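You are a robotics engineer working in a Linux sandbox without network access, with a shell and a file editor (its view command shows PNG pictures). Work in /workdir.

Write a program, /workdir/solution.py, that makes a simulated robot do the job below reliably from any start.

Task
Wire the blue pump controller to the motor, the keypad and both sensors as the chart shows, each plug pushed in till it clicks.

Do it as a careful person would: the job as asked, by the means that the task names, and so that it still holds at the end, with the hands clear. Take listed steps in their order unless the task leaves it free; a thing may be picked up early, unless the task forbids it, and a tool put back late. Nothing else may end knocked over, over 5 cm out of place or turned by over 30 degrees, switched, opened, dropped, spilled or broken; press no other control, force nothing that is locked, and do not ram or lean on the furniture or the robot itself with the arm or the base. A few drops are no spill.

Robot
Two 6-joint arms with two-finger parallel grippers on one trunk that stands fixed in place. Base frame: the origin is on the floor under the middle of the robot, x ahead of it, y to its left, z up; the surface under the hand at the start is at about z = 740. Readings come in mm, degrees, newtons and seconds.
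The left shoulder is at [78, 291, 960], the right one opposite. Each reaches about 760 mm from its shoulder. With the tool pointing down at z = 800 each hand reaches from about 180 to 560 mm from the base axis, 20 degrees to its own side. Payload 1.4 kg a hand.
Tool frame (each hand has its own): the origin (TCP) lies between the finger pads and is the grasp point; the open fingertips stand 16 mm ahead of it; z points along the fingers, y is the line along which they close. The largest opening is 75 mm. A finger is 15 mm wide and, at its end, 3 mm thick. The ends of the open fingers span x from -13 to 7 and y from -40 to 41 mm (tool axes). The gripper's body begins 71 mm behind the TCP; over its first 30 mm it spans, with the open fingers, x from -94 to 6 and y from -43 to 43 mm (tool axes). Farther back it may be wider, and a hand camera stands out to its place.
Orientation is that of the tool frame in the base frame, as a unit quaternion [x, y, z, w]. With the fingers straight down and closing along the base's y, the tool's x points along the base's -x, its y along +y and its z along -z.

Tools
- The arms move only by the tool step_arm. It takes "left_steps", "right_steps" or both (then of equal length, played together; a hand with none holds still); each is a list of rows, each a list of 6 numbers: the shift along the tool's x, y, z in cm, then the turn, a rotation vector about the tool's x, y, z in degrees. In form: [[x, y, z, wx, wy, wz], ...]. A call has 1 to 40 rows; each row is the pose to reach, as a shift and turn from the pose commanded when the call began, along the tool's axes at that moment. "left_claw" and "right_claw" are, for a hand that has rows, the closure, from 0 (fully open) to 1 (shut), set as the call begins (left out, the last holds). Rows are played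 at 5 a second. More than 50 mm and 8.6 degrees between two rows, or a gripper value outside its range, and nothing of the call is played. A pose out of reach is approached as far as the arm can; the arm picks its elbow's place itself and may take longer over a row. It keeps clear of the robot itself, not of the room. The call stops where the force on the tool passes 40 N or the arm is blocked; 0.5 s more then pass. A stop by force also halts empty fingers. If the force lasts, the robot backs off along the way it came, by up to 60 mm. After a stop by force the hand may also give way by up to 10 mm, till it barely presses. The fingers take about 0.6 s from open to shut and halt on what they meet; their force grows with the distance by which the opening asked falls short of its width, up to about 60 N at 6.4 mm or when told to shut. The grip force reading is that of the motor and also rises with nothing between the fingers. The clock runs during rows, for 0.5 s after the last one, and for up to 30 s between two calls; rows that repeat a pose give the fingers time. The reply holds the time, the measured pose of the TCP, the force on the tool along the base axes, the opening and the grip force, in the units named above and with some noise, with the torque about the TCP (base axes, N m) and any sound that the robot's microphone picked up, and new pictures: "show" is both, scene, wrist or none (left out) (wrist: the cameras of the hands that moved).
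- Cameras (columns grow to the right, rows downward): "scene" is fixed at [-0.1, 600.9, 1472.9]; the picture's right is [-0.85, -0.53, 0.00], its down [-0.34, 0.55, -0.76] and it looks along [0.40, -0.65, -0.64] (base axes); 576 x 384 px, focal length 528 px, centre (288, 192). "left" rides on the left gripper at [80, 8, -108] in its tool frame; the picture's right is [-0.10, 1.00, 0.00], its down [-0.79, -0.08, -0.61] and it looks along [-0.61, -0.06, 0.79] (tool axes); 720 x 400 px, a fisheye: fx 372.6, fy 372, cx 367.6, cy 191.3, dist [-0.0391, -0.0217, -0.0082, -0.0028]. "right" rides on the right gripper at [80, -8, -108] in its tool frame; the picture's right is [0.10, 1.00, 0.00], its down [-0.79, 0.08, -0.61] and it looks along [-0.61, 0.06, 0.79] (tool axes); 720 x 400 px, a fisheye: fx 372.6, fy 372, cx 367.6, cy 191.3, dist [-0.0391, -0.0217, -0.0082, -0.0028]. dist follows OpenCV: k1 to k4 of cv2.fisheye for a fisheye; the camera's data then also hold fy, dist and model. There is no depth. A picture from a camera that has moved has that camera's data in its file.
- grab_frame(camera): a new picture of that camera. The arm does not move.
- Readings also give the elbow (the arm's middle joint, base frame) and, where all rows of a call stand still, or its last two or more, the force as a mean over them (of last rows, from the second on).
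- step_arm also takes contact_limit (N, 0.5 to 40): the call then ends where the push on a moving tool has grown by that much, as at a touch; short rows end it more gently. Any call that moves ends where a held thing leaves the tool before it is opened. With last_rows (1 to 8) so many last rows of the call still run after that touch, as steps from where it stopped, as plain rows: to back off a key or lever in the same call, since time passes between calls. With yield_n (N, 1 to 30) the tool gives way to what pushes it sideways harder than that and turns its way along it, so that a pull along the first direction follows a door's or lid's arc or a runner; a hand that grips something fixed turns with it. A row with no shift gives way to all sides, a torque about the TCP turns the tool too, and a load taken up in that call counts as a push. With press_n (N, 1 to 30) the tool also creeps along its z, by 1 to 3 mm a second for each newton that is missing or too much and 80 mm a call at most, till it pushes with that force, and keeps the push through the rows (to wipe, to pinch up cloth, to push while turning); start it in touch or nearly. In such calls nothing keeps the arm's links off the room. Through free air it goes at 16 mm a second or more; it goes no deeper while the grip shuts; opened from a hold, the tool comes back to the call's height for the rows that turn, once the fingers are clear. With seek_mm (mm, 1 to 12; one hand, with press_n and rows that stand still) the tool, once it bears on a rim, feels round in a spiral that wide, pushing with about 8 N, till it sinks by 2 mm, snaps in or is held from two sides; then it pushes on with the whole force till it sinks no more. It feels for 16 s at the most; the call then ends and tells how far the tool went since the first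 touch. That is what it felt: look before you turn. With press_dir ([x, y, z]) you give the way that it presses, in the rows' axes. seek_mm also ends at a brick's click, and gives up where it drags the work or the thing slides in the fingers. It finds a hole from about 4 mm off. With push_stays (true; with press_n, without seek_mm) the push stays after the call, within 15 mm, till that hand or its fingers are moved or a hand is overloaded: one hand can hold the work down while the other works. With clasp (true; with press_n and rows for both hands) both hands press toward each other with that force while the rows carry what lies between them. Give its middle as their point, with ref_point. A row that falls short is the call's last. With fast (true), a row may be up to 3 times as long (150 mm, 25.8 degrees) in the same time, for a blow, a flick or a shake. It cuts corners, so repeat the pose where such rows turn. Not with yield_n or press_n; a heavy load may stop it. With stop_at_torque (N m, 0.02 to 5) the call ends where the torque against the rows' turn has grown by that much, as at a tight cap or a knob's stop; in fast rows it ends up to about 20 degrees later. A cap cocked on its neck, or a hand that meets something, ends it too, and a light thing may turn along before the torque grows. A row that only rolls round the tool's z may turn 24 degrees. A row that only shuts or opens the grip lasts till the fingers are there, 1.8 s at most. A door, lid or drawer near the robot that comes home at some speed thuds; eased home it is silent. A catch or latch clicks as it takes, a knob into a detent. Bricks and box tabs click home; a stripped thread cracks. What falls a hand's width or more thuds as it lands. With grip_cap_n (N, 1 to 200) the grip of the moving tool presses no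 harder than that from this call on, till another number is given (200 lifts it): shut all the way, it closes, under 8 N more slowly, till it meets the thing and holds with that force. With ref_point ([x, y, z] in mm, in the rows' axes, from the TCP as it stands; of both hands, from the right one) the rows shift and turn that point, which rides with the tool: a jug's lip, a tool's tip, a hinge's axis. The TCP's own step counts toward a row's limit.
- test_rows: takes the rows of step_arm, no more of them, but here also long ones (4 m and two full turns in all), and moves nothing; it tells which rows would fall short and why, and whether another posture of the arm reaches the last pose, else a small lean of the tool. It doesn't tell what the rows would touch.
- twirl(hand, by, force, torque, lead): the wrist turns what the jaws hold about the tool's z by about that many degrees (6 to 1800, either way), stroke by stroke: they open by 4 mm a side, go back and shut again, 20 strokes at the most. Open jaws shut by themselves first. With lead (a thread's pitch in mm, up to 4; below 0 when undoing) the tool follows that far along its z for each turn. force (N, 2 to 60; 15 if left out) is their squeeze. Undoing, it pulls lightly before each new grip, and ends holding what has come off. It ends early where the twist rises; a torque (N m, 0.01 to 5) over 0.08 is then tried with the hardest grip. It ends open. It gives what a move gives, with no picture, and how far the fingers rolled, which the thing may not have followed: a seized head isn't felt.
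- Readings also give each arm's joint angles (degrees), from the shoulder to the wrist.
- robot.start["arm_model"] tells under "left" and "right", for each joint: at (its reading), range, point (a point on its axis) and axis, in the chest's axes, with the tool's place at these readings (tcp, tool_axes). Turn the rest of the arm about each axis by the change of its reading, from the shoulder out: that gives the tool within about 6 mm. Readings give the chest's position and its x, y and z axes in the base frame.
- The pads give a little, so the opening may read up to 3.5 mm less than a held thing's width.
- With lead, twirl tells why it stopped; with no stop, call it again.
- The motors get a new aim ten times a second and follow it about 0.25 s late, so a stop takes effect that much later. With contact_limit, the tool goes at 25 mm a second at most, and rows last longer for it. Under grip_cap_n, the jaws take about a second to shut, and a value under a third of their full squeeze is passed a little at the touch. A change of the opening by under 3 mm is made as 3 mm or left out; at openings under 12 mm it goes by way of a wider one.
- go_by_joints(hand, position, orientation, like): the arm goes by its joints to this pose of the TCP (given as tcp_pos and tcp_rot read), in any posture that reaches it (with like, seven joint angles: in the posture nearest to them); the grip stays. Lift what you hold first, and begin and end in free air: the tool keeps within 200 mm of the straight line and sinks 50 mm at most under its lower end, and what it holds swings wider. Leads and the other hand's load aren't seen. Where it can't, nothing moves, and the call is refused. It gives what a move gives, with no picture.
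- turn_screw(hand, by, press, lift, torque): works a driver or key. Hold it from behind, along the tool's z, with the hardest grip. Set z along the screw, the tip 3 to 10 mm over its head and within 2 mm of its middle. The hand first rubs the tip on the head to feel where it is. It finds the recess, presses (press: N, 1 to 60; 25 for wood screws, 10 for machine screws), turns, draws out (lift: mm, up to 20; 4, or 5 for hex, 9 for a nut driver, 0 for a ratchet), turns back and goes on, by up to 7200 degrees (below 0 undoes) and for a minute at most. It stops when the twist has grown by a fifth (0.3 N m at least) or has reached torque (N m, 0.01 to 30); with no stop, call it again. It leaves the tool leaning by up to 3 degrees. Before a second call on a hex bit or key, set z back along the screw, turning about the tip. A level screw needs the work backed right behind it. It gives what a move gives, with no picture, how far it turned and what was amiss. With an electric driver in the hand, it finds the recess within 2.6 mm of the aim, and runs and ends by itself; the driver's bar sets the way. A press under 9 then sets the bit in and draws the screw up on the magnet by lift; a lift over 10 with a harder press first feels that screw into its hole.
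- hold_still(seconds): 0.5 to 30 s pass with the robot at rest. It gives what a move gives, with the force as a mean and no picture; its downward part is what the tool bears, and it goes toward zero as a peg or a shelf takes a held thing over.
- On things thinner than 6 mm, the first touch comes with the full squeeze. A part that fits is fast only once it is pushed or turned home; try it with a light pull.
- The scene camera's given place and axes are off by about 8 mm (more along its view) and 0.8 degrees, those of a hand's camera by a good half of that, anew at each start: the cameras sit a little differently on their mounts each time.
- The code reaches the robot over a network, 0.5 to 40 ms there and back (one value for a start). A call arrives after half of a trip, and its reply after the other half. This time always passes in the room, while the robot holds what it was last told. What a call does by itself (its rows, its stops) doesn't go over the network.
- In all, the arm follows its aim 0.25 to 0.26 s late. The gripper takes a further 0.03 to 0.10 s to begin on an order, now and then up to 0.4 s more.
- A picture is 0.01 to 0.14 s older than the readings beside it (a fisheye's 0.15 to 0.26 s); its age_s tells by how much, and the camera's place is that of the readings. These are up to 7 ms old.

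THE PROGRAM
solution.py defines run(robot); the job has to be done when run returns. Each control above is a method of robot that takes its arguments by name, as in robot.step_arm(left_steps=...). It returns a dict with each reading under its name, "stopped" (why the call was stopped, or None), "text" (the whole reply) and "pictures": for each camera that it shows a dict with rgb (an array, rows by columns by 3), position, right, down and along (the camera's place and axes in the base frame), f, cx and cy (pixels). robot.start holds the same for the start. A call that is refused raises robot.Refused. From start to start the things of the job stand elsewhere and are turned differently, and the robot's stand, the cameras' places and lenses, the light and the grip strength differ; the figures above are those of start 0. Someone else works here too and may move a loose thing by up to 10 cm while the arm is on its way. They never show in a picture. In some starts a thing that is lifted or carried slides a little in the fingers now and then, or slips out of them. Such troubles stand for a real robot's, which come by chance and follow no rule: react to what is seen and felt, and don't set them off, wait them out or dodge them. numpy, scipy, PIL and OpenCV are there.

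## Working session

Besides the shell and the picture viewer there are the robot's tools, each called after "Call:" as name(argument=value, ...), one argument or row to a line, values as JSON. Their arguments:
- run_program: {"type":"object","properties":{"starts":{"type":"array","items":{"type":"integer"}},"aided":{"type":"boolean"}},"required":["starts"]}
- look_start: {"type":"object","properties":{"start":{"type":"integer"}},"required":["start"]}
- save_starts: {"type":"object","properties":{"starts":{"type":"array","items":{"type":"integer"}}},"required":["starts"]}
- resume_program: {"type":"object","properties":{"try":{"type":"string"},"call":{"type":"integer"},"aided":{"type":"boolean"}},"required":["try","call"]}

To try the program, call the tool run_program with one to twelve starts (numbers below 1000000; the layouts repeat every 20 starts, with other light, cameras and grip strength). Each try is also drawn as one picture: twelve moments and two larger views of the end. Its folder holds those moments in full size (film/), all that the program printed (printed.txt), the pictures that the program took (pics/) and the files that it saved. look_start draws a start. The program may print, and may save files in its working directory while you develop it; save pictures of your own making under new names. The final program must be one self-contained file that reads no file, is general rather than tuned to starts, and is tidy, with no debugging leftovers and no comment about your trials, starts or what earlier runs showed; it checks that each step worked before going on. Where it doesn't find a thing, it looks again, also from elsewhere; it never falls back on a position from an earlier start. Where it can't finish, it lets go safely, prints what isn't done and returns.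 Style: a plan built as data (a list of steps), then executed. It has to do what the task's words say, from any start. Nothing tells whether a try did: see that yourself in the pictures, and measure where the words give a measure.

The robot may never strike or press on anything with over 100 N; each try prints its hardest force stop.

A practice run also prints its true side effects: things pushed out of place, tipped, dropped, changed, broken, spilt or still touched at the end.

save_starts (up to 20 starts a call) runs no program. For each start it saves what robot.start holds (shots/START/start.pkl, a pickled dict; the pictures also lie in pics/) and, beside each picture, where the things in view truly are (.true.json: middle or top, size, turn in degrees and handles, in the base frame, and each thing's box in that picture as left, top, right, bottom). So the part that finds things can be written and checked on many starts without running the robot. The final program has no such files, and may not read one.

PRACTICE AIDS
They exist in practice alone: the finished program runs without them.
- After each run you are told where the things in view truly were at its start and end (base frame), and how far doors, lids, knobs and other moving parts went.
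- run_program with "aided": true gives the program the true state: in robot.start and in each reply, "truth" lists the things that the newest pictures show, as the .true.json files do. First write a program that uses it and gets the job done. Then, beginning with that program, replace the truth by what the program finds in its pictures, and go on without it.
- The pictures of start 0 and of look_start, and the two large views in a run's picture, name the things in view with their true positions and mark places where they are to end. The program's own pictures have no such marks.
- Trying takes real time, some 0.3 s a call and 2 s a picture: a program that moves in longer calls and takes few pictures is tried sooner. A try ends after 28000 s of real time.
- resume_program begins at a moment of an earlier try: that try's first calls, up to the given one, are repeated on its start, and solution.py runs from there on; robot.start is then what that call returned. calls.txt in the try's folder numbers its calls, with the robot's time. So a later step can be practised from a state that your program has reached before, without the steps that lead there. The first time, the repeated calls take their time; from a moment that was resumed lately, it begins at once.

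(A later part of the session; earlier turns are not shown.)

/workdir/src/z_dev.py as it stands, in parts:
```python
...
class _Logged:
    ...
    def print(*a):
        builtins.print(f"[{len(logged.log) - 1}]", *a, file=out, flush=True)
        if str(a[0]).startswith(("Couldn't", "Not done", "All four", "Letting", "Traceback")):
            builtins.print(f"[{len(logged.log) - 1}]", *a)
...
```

```bash
cd /workdir && cat src/e_room.py src/f_job.py
```

```text
# ---------------------------------------------------------------- room for the hand

GRIP_HEIGHT = 18.0              # of the tool over the mat, as it takes a plug
GRIP_BACK = 8.0                 # of a leaning tool behind the middle of the plug's body
FINGER_PARTS = (((6, 3, 16), (-6, 3, 15), (6, 7, -8), (-28, 10, -14)),          # x, thickness and z
                ((6, 7, -8), (-28, 10, -14), (6, 29, -62), (-55, 29, -55)))


def solid(corners):
    """Points that fill the convex body with these corners."""
    a, b = np.array(list(corners), float)[np.array(np.triu_indices(8, 1))]
    return np.vstack([a + (b - a) * s for s in np.linspace(0, 1, 9)])


def hand_shape(arm, opening):
    """Points that fill the gripper and its camera, in the tool's frame."""
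    fingers = [solid((x, s * (opening / 2 + y), z) for x, thickness, z in part for y in (0, thickness))
               for part in FINGER_PARTS for s in (-1, 1)]
    body = solid(product((-94, 6), (-45, 45), (-130, -71)))
    camera = apply(arm.mount, solid(product((-18, 18), (-18, 18), (-40, 4))))
    return np.vstack([*fingers, body, camera])


@dataclass
class Obstacle:
    """A block that reaches down to the table, and the distance to keep from it."""
    pose: np.ndarray
    xs: tuple
    half_width: float
    top: float
    margin: float

    def spare(self, points):
        x, y, z = apply(inverse(self.pose), points).T
        outside = np.array([np.maximum(self.xs[0] - x, x - self.xs[1]), abs(y) - self.half_width, z - self.top])
        return np.linalg.norm(outside.clip(0), axis=0).min() - self.margin


def plug_obstacle(colour, T):
    lead = LEADS[colour]
    ends = (-PLUG_LENGTH / 2 - SLEEVE_LENGTH, PLUG_LENGTH / 2 + lead.nose)
    return Obstacle(shift(*T[:3, 3]) @ turn(z=heading(T)), ends, lead.width / 2, lead.height / 2, 3)


def fixed_obstacles(survey):
    """The robot's stand, the devices and the plugs that are in them."""
    stand = Obstacle(shift(z=TABLE), (-300, 130), 500, 130, 15)
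    devices = [Obstacle(survey.device(name), (start, 200), half_width, top, 5)
               for name in survey.found for start, half_width, top in DEVICES[name].bulk]
    return [stand, *devices, *(plug_obstacle(colour, survey.seat(name, colour)) for name, colour in survey.occupied)]


def is_clear(points, obstacles, spare=0.0):
    return all(obstacle.spare(points) > spare for obstacle in obstacles)


@dataclass
class Grasp:
    """A way to take a plug that lies on the mat."""
    arm: Arm
    lean: float
    opening: float
    flipped: bool = False

    def tool(self, T):
        """The tool's pose for a plug at T."""
        over = shift(T[0, 3], T[1, 3], TABLE + GRIP_HEIGHT) @ turn(z=heading(T))
        return over @ hand_pose(-GRIP_BACK if self.lean else 0, 0, 0, 180 * self.flipped, self.lean)

    def grip(self, T):
        """The pose that the plug will have in the tool's frame."""
        return inverse(self.tool(T)) @ T

    def fits(self, T, obstacles, spare=0.0):
        tool = self.tool(T)
        return (is_clear(apply(tool, hand_shape(self.arm, self.opening)), obstacles, spare)
                and self.arm.reaches(tool, shift(z=90) @ tool))


# ---------------------------------------------------------------- the work

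TRAVEL = TABLE + 110            # of the empty hand
CARRY = TABLE + 80              # of the hand with a plug
LEANS = (35, 30, 40, 26)        # of the hand while it holds a plug level for its socket
CLEARANCES = (20, 14, 10)       # by how much the fingers open wider than the plug
SURVEY_VIEWS = ((130, 150, 890, 0, 33), (90, 250, 835, 0, 35), (80, 130, 850, -45, 25),    # before the controller,
                (90, 40, 830, 0, 38), (100, 20, 850, 30, 25))                              # beside it, z, yaw, lean
APPROACH = ((60, 50, 25), (30, 0, 12), (12, 0, 0))      # of the plug's nose before its socket, beside it and over it
STROKES = ((14, 2), (18, 2), (22, 2), (28, 1), (32, 1), (36, 1), (36, 1))      # force, and rows for which it lasts
AIMS = ((0, 0), (0, 0), (0, 1.3), (1.3, 0), (-1.3, 0), (0, -1.3))      # beside and over the socket's middle
SURE = 1.75                     # score of a plug that was seen well


def lifted(T, height):
    return shift(z=max(height - T[2, 3], 0)) @ T


def view_of(x, y):
    """The tool's pose from which its camera looks down on a place of the mat."""
    lean = np.interp(x, (250, 450), (-10, 10))
    return hand_pose(x - 30 - 3 * lean, y, TABLE + 150, 0, lean)


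@dataclass
class Hold:
    """A plug between an arm's fingers."""
    arm: Arm
    colour: str
    grip: np.ndarray            # its pose in the tool's frame
    device: str = None          # at whose socket it is

    @property
    def pose(self):
        return self.arm.tool @ self.grip

    @property
    def squeezed(self):
        return abs(self.arm.opening - (LEADS[self.colour].width - 1)) < 2

    def tool(self, T):
        """The tool's pose that puts the plug at T."""
        return T @ inverse(self.grip)


class Job:
    def __init__(self, robot):
        self.robot = robot
        self.arms = {side: Arm(robot, side) for side in ("left", "right")}
        self.survey = Survey(list(self.arms.values()))
        self.mounted = set()    # sides whose camera has been measured on the hand
        self.loose = []         # the plugs that were last seen on the mat
        self.hold = None

    # ------------------------------------------------------------ getting about

    @property
    def controller(self):
        return self.survey.device("controller")

    def travel(self, arm, T, **options):
        """Goes to T over the top of everything."""
        height = CARRY if self.hold else TRAVEL
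        ends = [lifted(U, height) for U in (arm.tool, T) if U[2, 3] < height - 5]
        return arm.move(*ends, T, **options)

    def park(self, side):
        arm = self.arms[side]
        T = hand_pose(290, arm.sign * 380, TABLE + 220, 0, 10)
        if np.linalg.norm(arm.miss(T)[:3]) > 40:
            self.travel(arm, T)

    def use(self, side):
        """Gives an arm, with the other one out of its way."""
        self.park("left" if side == "right" else "right")
        return self.arms[side]

    def side_for(self, colour):
        """The side of the controller on which a lead's device stands."""
        return "left" if self.survey.device(CHART[colour])[1, 3] > self.controller[1, 3] else "right"

    def look(self, arm, picture):
        held = [apply(self.hold.pose, plug_corners(self.hold.colour, -4))] if self.hold else []
        before = arm.tool  # dev
        shares = self.survey.refine(arm, picture, held)
        print("look", {k[:4]: round(v, 2) for k, v in shares.items()}, arm.tool[:3, 3] - before[:3, 3])  # dev
        return shares

    # ------------------------------------------------------------ finding things

    def learn_devices(self, side):
        """Finds the devices on one side, and calibrates that side's arm against them."""
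        arm = self.use(side)
        if side in self.mounted or self.survey.fit_mount(arm, Picture(self.robot.start["pictures"][side])):
            self.mounted.add(side)
        for x, y in product((390, 320), (120, 10, 230, -100)):
            picture = self.travel(arm, hand_pose(x, arm.sign * y, TABLE + 150, 0, 33), look=True)
            if side in self.mounted or self.survey.fit_mount(arm, picture):
                self.mounted.add(side)
                if self.survey.discover(arm, picture):
                    self.look(arm, picture)
                    break
        else:
            raise Trouble("the controller wasn't found")
        for back, beside, z, yaw, lean in SURVEY_VIEWS:
            T = hand_pose(self.controller[0, 3] - back, self.controller[1, 3] + arm.sign * beside, z, arm.sign * yaw, lean)
            if arm.reaches(T):
                picture = arm.move(T, look=True)
                if len(self.survey.found) < len(DEVICES):
                    self.survey.discover(arm, picture)
                self.look(arm, picture)
        print({name: self.survey.state[self.survey.parts[name]] for name in self.survey.found}, arm.error)  # dev

    def plugs_in(self, arm, picture):
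        """The loose plugs that a picture shows."""
        eye = arm.camera[:3, 3]
        seats = [self.survey.seat(name, colour)[:3, 3] for name, colour in self.survey.occupied]
        return [plug for colour in LEADS if self.loose_ends(colour)
                for plug in find_plugs(picture, arm.camera, colour, self.controller[0, 3])
                if all(np.linalg.norm(np.cross(seat - eye, unit(plug.place - eye))) > 14 for seat in seats)]

    def loose_ends(self, colour):
        return 2 - sum(colour == other for _, other in self.survey.occupied)

    def search(self, arm, colour):
        """Looks over the mat until it has seen a lead's loose plugs."""
        front, middle = self.controller[:2, 3]
        hints = [plug.place[:2] for plug in self.loose if plug.colour == colour and plug.score > SURE]
        places = [(front - back, middle + arm.sign * beside) for beside in (90, -60, 240, -210) for back in (100, 220)]
        self.loose, plugs = [], []
        for place in ([np.mean(hints, axis=0)] if hints else []) + places:
            if arm.reaches(view_of(*place)):
                picture = self.travel(arm, view_of(*place), opening=FULL_OPENING, look=True)
                self.look(arm, picture)
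                self.loose = distinct(self.loose + self.plugs_in(arm, picture))
                print("seen", [(p.colour, p.place[:2].round(), round(heading(p.pose)), p.on_edge, round(p.score, 2)) for p in self.loose])  # dev
                plugs = [plug for plug in self.loose if plug.colour == colour][:self.loose_ends(colour)]
                if sum(plug.score > SURE for plug in plugs) == self.loose_ends(colour):
                    break
        if not plugs:
            raise Trouble(f"no loose {colour} plug was found")
        return [plug for plug in plugs if plug.score > SURE] or plugs

    def choose(self, plugs, device):
        """The plug that gets to a device without its cord crossing itself."""
        colour = plugs[0].colour
        other = CHART[colour] if device == "controller" else "controller"
        side = np.sign(self.survey.socket(device, colour)[1, 3] - self.survey.socket(other, colour)[1, 3])
        way = sum(plug.pose[:3, 0] for plug in plugs)
        return max(plugs, key=lambda plug: side * np.cross(way, plug.place)[2])

    # ------------------------------------------------------------ taking a plug

    def obstacles(self):
        return fixed_obstacles(self.survey) + [plug_obstacle(plug.colour, plug.pose) for plug in self.loose]

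    def leaning_grasp(self, colour, T, spare=0.0):
        """A grasp with which a plug at T can go into either of its sockets, or None."""
        arm, obstacles = self.arms[self.side_for(colour)], self.obstacles()
        seats = [self.survey.seat(name, colour) for name in (CHART[colour], "controller")]
        for clearance, lean in product(CLEARANCES, LEANS):
            grasp = Grasp(arm, lean, LEADS[colour].width + clearance)
            if grasp.fits(T, obstacles, spare) and arm.reaches(*(seat @ inverse(grasp.grip(T)) for seat in seats)):
                return grasp
        return None

    def free_spot(self, hold, near):
        """A pose on the mat, close to `near`, where a held plug can be laid and then taken well; or None."""
        colour, arm, obstacles = hold.colour, hold.arm, self.obstacles()
        hand, body = hand_shape(arm, LEADS[colour].width + 12), solid(plug_corners(colour))
        steps = np.arange(-120, 121, 15)
        spots = sorted(product(steps, steps, range(-80, 81, 20)),
                       key=lambda spot: np.hypot(*spot[:2]) + 0.5 * abs(spot[2] - heading(near)))
        for dx, dy, yaw in spots[:800]:
            T = lying_pose(colour, near[:2, 3] + (dx, dy), yaw, False)
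            if (is_clear(apply(T, body), obstacles, 20) and is_clear(apply(hold.tool(T), hand), obstacles)
                    and arm.reaches(hold.tool(T), shift(z=70) @ hold.tool(T))
                    and all(self.leaning_grasp(colour, T @ turn(z=twist), 4) for twist in (-12, 12))):
                return T
        return None

    def upright_grasp(self, plug):
        """A grasp from above with which a plug can be laid out better, or None."""
        arms = sorted(self.arms.values(), key=lambda arm: arm.side != self.side_for(plug.colour))
        for arm, clearance, flipped in product(arms, CLEARANCES, (False, True)):
            grasp = Grasp(arm, 0, LEADS[plug.colour].width + clearance, flipped)
            if (grasp.fits(plug.pose, self.obstacles())
                    and self.free_spot(Hold(arm, plug.colour, grasp.grip(plug.pose)), plug.pose) is not None):
                return grasp
        return None

    def pick(self, colour, T, grasp):
        """Homes in on a plug that was seen at T, takes it and lifts it."""
        arm = self.use(grasp.arm.side)
        print("pick", colour, T[:3, 3], round(heading(T)), arm.side, grasp.lean, grasp.opening, grasp.flipped)  # dev
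        for go, height in ((self.travel, 45), (Arm.move, 20)):
            picture = go(arm, shift(z=height) @ grasp.tool(T), opening=grasp.opening, look=True)
            self.look(arm, picture)
            old = T  # dev
            T, share = fit_plug(picture, colour, inverse(arm.camera), T, (6, 6, 2, 2, 2, 8), 20)
            body = body_likeness(picture, colour, inverse(arm.camera) @ T)
            print("hover", round(share, 2), round(body, 2), to_vector(inverse(old) @ T), T[:3, 3], round(heading(T)))  # dev
            T = lying_pose(colour, T[:3, 3], heading(T), False)
            if share < 0.5 or body < 0.45 or not grasp.fits(T, fixed_obstacles(self.survey), -4):
                raise Trouble(f"the {colour} plug isn't where it was seen")
        arm.settle(shift(z=18) @ grasp.tool(T), 1.5)
        arm.move(shift(z=3) @ grasp.tool(T), step=8)
        arm.settle(grasp.tool(T), 0.8)
        print("miss", arm.miss(grasp.tool(T)))  # dev
        arm.hold(4, opening=0)
        self.hold = Hold(arm, colour, inverse(arm.tool) @ T)
        if not self.hold.squeezed:
            opening, self.hold = arm.opening, None
            arm.hold(3, opening=grasp.opening)
            raise Trouble(f"the fingers shut to {opening:.0f} mm on the {colour} plug")
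        self.measure_grip(arm.move(lifted(arm.tool, CARRY), step=15, look=True), (2.5, 2, 2.5, 1, 4, 3))

    def measure_grip(self, picture, spread):
        """Finds how the plug sits between the fingers."""
        hold = self.hold
        grip, share = fit_plug(picture, hold.colour, inverse(hold.arm.mount), hold.grip, spread, 10)
        print("grip", round(share, 2), to_vector(inverse(hold.grip) @ grip), hold.arm.opening, apply(inverse(grip), (0, 0, 0)))  # dev
        if share < 0.4 or not hold.squeezed:
            raise Trouble(f"the {hold.colour} plug isn't seen between the fingers")
        hold.grip = grip

    def set_down(self):
        """Lays the held plug on a free spot of the mat. Gives its pose there."""
        hold, arm = self.hold, self.hold.arm
        T = self.free_spot(hold, hold.pose)
        if T is None:
            T = lying_pose(hold.colour, hold.pose[:3, 3], heading(hold.pose), False)
        print("set down", T[:3, 3], round(heading(T)))  # dev
        lowest = apply(hold.tool(T), hand_shape(arm, arm.opening))[:, 2].min()
        tool = shift(z=max(1, TABLE + 1.5 - lowest)) @ hold.tool(T)
        self.travel(arm, shift(z=10) @ tool, step=20)
        arm.move(tool, step=6)
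        self.let_go()
        return T

    def let_go(self):
        hold, self.hold = self.hold, None
        hold.arm.hold(4, opening=LEADS[hold.colour].width + 12)
        hold.arm.move(shift(z=35) @ hold.arm.tool, step=12)

    def fetch(self, device, colour):
        """Takes the plug for a socket. Where the leaning hand has no room, it lays the plug out first."""
        plug = self.choose(self.search(self.use(self.side_for(colour)), colour), device)
        self.loose = [other for other in self.loose if other is not plug]
        T, grasp = plug.pose, self.leaning_grasp(colour, plug.pose)
        if grasp is None:
            grasp = self.upright_grasp(plug)
            if grasp is None:
                raise Trouble(f"no hand has room at the {colour} plug")
            self.pick(colour, T, grasp)
            T = self.set_down()
            grasp = self.leaning_grasp(colour, T)
            if grasp is None:
                raise Trouble(f"the {colour} plug couldn't be laid out")
        self.pick(colour, T, grasp)

    # ------------------------------------------------------------ plugging it in

    def aim(self, device, gap, beside=0.0, over=0.0):
        """The tool's pose that holds the plug's nose so far before its socket."""
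        hold = self.hold
        return hold.tool(self.survey.seat(device, hold.colour) @ shift(-LEADS[hold.colour].nose - gap, beside, over))

    def depth(self):
        """How far the readings put the held plug's nose inside its socket."""
        hold = self.hold
        return (inverse(self.survey.seat(hold.device, hold.colour)) @ hold.pose)[0, 3] + LEADS[hold.colour].nose

    def line_up(self, device, views):
        """Brings the held plug before its socket, measuring both at each stop."""
        arm = self.hold.arm
        side = np.sign(self.hold.pose[1, 3] - self.survey.seat(device, self.hold.colour)[1, 3])
        for gap, beside, over in views:
            picture = arm.move(self.aim(device, gap, side * beside, over), step=30 if beside else 10, look=True)
            self.look(arm, picture)
            self.measure_grip(picture, (2, 1, 2, 1, 3, 2))

    def stroke(self, peak, rows, offset=(0, 0)):
        """One short push along the socket's axis, or a pull. Gives whether a click was heard."""
        hold, arm = self.hold, self.hold.arm
        way = np.sign(peak) * self.survey.seat(hold.device, hold.colour)[:3, 0]
        joints = arm.joints_for(self.aim(hold.device, -self.depth() - np.sign(peak), *offset), arm.true_joints)
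        if joints is None:
            raise Trouble(f"the {arm.side} arm doesn't reach the {hold.device}")
        nose = apply(hold.grip, (PLUG_LENGTH / 2 + LEADS[hold.colour].nose, 0, 0))
        flank = [(10 + abs(peak)) / 2] * (abs(peak) > 24)
        forces = [5, 10, *flank, *[abs(peak)] * rows, *flank, 10, 6, 3, 0, 0]
        arm.send([joints - arm.error + arm.windup(joints, nose, way * force) for force in forces], fast=True)
        print("stroke", peak, round(self.depth(), 1), to_vector(inverse(self.survey.seat(hold.device, hold.colour)) @ hold.pose), arm.reply.get("heard"), arm.opening, truth(arm, hold))  # dev
        return arm.reply.get("heard") in ("snap", "click")

    def push_home(self, device, offset):
        """Feeds the plug in and pushes ever harder. Gives whether it clicked."""
        hold, nose = self.hold, LEADS[self.hold.colour].nose
        hold.device = device
        for gap in (6, 3, 0, -3):
            hold.arm.move(self.aim(device, gap, *offset), step=3)
            print("feed", gap, round(self.depth(), 1), to_vector(inverse(self.survey.seat(device, hold.colour)) @ hold.pose), truth(hold.arm, hold))  # dev
        for peak, rows in STROKES:
            if self.stroke(peak, rows, offset):
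                return True
            if peak > 14 and self.depth() < 2:
                return False
        return False

    def withdraw(self):
        """Draws the held plug out of its socket."""
        hold = self.hold
        for peak in (12, 16, 20):
            if self.depth() > 1.5:
                self.stroke(-peak, 2)
        if self.depth() > 1.5:
            raise Trouble(f"the {hold.colour} plug is stuck in the {hold.device}")
        hold.arm.move(self.aim(hold.device, 20), step=10)
        hold.device = None

    def connect(self, device, colour):
        self.fetch(device, colour)
        views = APPROACH
        for offset in AIMS:
            self.line_up(device, views)
            if self.push_home(device, offset):
                self.survey.occupied.add((device, colour))
                return self.let_go()
            self.withdraw()
            views = APPROACH[1:]
        raise Trouble(f"the {colour} plug doesn't go into the {device}")

    def check(self, device, colour):
        """Looks at a socket from above."""
        arm = self.use(self.side_for(colour))
        picture = self.travel(arm, self.survey.socket(device, colour) @ hand_pose(-70, 0, 65, 0, 12), opening=FULL_OPENING, look=True)
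        self.look(arm, picture)
        seat = self.survey.seat(device, colour)
        T, share = fit_plug(picture, colour, inverse(arm.camera), seat, (6, 1, 0.7, 1, 1.5, 1.5), 10)
        print("check", device, colour, round(share, 2), round(body_likeness(picture, colour, inverse(arm.camera) @ T), 2), to_vector(inverse(seat) @ T))  # dev

    def make_safe(self):
        """Frees the hand after a step has failed."""
        if self.hold and self.hold.arm.opening > 5:
            try:
                if self.hold.device:
                    self.withdraw()
                self.set_down()
            except Trouble as trouble:
                print(f"Letting go where the plug is: {trouble}")
        if self.hold:
            self.let_go()
```

```bash
cd /workdir && cat src/g_plan.py src/y_exp.py src/z_dev.py dev.py pv.py t22.py; ls runs
```

```text
# ---------------------------------------------------------------- the plan

CHART = {"yellow": "keypad", "blue": "pressure sensor", "red": "motor", "white": "flow sensor"}
ATTEMPTS = 4


@dataclass
class Step:
    goal: str
    action: object
    arguments: tuple


def make_plan():
    sides = ("left", "right")
    sockets = [(name, colour) for colour, device in CHART.items() for name in (device, "controller")]
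    return ([Step(f"find the devices with the {side} hand", Job.learn_devices, (side,)) for side in sides]
            + [Step(f"plug the {colour} lead into the {name}", Job.connect, (name, colour)) for name, colour in sockets]
            + [Step(f"see that the {colour} plug is home in the {name}", Job.check, (name, colour)) for name, colour in sockets]
            + [Step(f"take the {side} hand clear", Job.park, (side,)) for side in sides])


def carry_out(job, step):
    """Tries a step until it works. Gives whether it did."""
    print("STEP", step.goal)  # dev
    for _ in range(ATTEMPTS):
        try:
            job.make_safe()
            step.action(job, *step.arguments)
            return True
        except (Trouble, job.robot.Refused) as trouble:
            print(f"Couldn't {step.goal}: {trouble}")
    return False


def run(robot):
    job = Job(robot)
    undone = [step.goal for step in make_plan() if not carry_out(job, step)]
    print("Not done: " + "; ".join(undone) if undone else "All four leads are plugged in.")


def overview(job, side):
    arm = job.use(side)
    front, middle = job.controller[:2, 3]
    for back, beside in ((100, 90), (220, 90), (220, 260), (100, 260)):
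        T = view_of(front - back, middle + arm.sign * beside)
        if arm.reaches(T):
            picture = job.travel(arm, T, opening=FULL_OPENING, look=True)
            job.look(arm, picture)
            print("CAM", arm.camera.round(5).tolist())
        else:
            print("unreachable", back, beside)


def make_plan():
    return [Step("x", a, (side,)) for side in ("left", "right") for a in (Job.learn_devices, overview)]


# ---- development only
import pickle as _pickle, os as _os, traceback as _tb
np.set_printoptions(precision=2, suppress=True, linewidth=200)
_REPLAY = None


class _Logged:
    def __init__(self, robot):
        self._robot, self.Refused = robot, robot.Refused
        self._old = _pickle.load(open(_REPLAY[0], "rb"))[:_REPLAY[1] + 1] if _REPLAY else [("start", {}, robot.start)]
        self.log = [self._old[0]]
        self.start = self._old[0][2]

    def __getattr__(self, name):
        def call(**k):
            n = len(self.log)
            reply = self._old[n][2] if n < len(self._old) else getattr(self._robot, name)(**k)
            self.log.append((name, k, reply))
            return reply
        return call


def truth(arm, hold):
    c = [t for t in arm.reply.get("truth", []) if t["name"] == hold.colour + " plug"]
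    if not c:
        return ""
    t = min(c, key=lambda t: np.linalg.norm(np.array(t["centre"]) - hold.pose[:3, 3]))
    return t["centre"], t["yaw"], t["tilt"]


_run = run


def run(robot):
    global print
    logged = _Logged(robot)
    import builtins
    out = open("out.txt", "w")
    def print(*a):
        builtins.print(f"[{len(logged.log) - 1}]", *a, file=out, flush=True)
        if str(a[0]).startswith(("Couldn't", "Not done", "All four", "Letting", "Traceback")):
            builtins.print(f"[{len(logged.log) - 1}]", *a)
    try:
        _run(logged)
    except Exception:
        print(_tb.format_exc())
    _pickle.dump(logged.log, open("log.pkl", "wb"))
import pickle,json,time,sys,glob
exec(''.join(open(f).read() for f in sorted(glob.glob('/workdir/src/[a-y]_*.py'))))
np.set_printoptions(precision=2,suppress=True,linewidth=190)
from mont import mont
class Fake:
    def __init__(s,start): s.start=start
def bgr(p): return np.ascontiguousarray(p.rgb[...,::-1].astype(np.uint8))
def dots(im,px,col=(255,0,255),k=1,o=(0,0)):
    for a in (np.asarray(px).reshape(-1,2)-o+.5)*k-.5: cv2.circle(im,tuple(np.round(a).astype(int)),1 if k>1.5 else 0,col,-1)
def crop(p,box,k): return cv2.resize(bgr(p)[box[1]:box[3],box[0]:box[2]],None,fx=k,fy=k,interpolation=cv2.INTER_CUBIC)
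def ray(p,uv):
    m=(np.asarray(uv,float)-p.centre)/p.focal; d=np.linalg.norm(m,axis=-1)+1e-9
    t=np.linspace(0,1.3,600); t=np.interp(d,p.radius(t),t)
    return np.concatenate([m*(np.sin(t)/d)[...,None],np.cos(t)[...,None]],-1)
def rebuild(run,upto=None,disc=3):
    """Runs the estimator over a log; yields (i, arm, picture, survey, reply)."""
    L=pickle.load(open(f'/workdir/runs/{run}/log.pkl','rb')); f=Fake(L[0][2])
    arms={h:Arm(f,h) for h in('left','right')}; S=Survey(list(arms.values())); n={'left':0,'right':0}
    for h,a in arms.items(): S.fit_mount(a,Picture(f.start['pictures'][h]))
    for i,(name,k,r) in enumerate(L[1:upto],1):
        if 'left_tcp_pos' not in r: continue
        h='left' if 'left_steps' in k else 'right'; a=arms[h]; a.read(r); p=None
        if h in r['pictures']:
            p=Picture(r['pictures'][h]); n[h]+=1
            if n[h]<=disc and len(S.found)<5: S.discover(a,p)
            S.refine(a,p)
        yield i,a,p,S,r
import sys,pickle,numpy as np,cv2
from mont import mont
run=sys.argv[1]; L=pickle.load(open(f'/workdir/runs/{run}/log.pkl','rb'))
ids=[]
for a in sys.argv[4:]:
    if '-' in a: x,y=map(int,a.split('-')); ids+=list(range(x,y+1))
    else: ids.append(int(a))
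ims=[];lab=[]
for i in ids:
    for h,p in L[i][2].get('pictures',{}).items():
        ims.append(np.ascontiguousarray(np.asarray(p['rgb'])[...,::-1])); lab.append(f'{i} {h}')
mont(ims,int(sys.argv[2]),'/workdir/tmp/pv.png',float(sys.argv[3]),lab)
print(lab)
from dev import *
import re,os
def load(run):
    L=pickle.load(open(f'/workdir/runs/{run}/log.pkl','rb')); txt=open(f'/workdir/runs/{run}/out.txt').read()
    V=[]
    for m in re.finditer(r'\[(\d+)\] CAM (.*)',txt):
        r=L[int(m[1])][2]; h=list(r['pictures'])[0]
        V.append((h,Picture(r['pictures'][h]),np.array(eval(m[2])),r))
    c=re.findall(r"'controller': array\(\[(.*?)\]\)",txt)
    return V,np.array(eval(c[-1])) if c else None
if __name__=='__main__':
    ims=[];lab=[]
    for s in range(20):
        run=[r for r in (f'016_start{s}',f'017_start{s}') if os.path.exists('runs/'+r)][0]
        V,c=load(run)
        if not V: continue
        print(s,c, [l for l in open(f'runs/{run}/out.txt') if 'unreach' in l])
        k=1.7
        x,y=np.meshgrid(np.arange(20,-370,-k),np.arange(440,-440,-k),indexing='ij')
        C=shift(c[0],c[1],742)@turn(z=c[2])
        P=apply(C,np.stack([x,y,0*x],-1)); im=np.zeros(x.shape+(3,),np.float32); best=np.full(x.shape,1e9)
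        for h,p,cam,r in V:
            px=p.project(apply(inverse(cam),P)); cost=np.linalg.norm(px-(360,110),axis=-1)+1000*(px[...,1]>165)*(abs(px[...,0]-365)>60)+2000*(px[...,1]>290)+1e10*~p.contains(px)
            m=cost<best; im[m]=p.sample(px)[m]; best[m]=cost[m]
        im=np.ascontiguousarray(im[...,::-1].astype(np.uint8))
        for y0,y1,d,col in((72,190,175,(0,255,255)),(-72,-190,175,(255,100,0)),(24,310,195,(0,0,255)),(-24,-310,195,(255,255,255))):
            t=np.linspace(0,np.pi,40); pts=np.stack([(y0+y1)/2+(y0-y1)/2*np.cos(t),-42-(d-42)*np.sin(t)],-1)
            for a in pts: cv2.circle(im,(int((440-a[0])/k),int((20-a[1])/k)),1,col,-1)
        ims.append(im);lab.append(s)
    mont(ims,3,'tmp/maps.png',1,lab)
002_start0
003_start0
004_start0
004_start1
004_start13
004_start4
006_start1
007_start0
008_start0
009_start0
010_start0
011_start0
012_start0
013_start0
014_start0
015_start0
015_start1
016_start10
016_start11
016_start12
016_start13
016_start2
016_start3
016_start4
016_start5
016_start6
016_start7
016_start8
016_start9
017_start0
017_start1
017_start14
017_start15
017_start16
017_start17
017_start18
017_start19
```

```bash
cd /workdir && python3 t22.py | head -30 && python3 -c "
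import cv2; im=cv2.imread('tmp/maps.png'); print(im.shape)"
```

```text
0 [540.11  40.85  -1.13] []
1 [539.23  39.93  -1.1 ] []
3 [496.72 -54.15  -0.5 ] []
5 [547.44  -7.75  -0.97] []
6 [490.35  44.46  -0.88] []
7 [487.7  -46.88   0.59] []
8 [490.18 -92.1    0.92] []
9 [541.03  70.57  -3.16] []
10 [494.75 -59.49  -0.77] []
11 [533.46 -67.1   -2.02] []
12 [484.47  55.56   0.72] []
13 [480.72 -98.69   0.12] []
15 [490.09   8.42   1.11] []
16 [482.    58.56   1.04] []
18 [491.5   40.88  -1.17] []
19 [ 487.01 -131.65   -3.66] []
(1380, 1554, 3)
```

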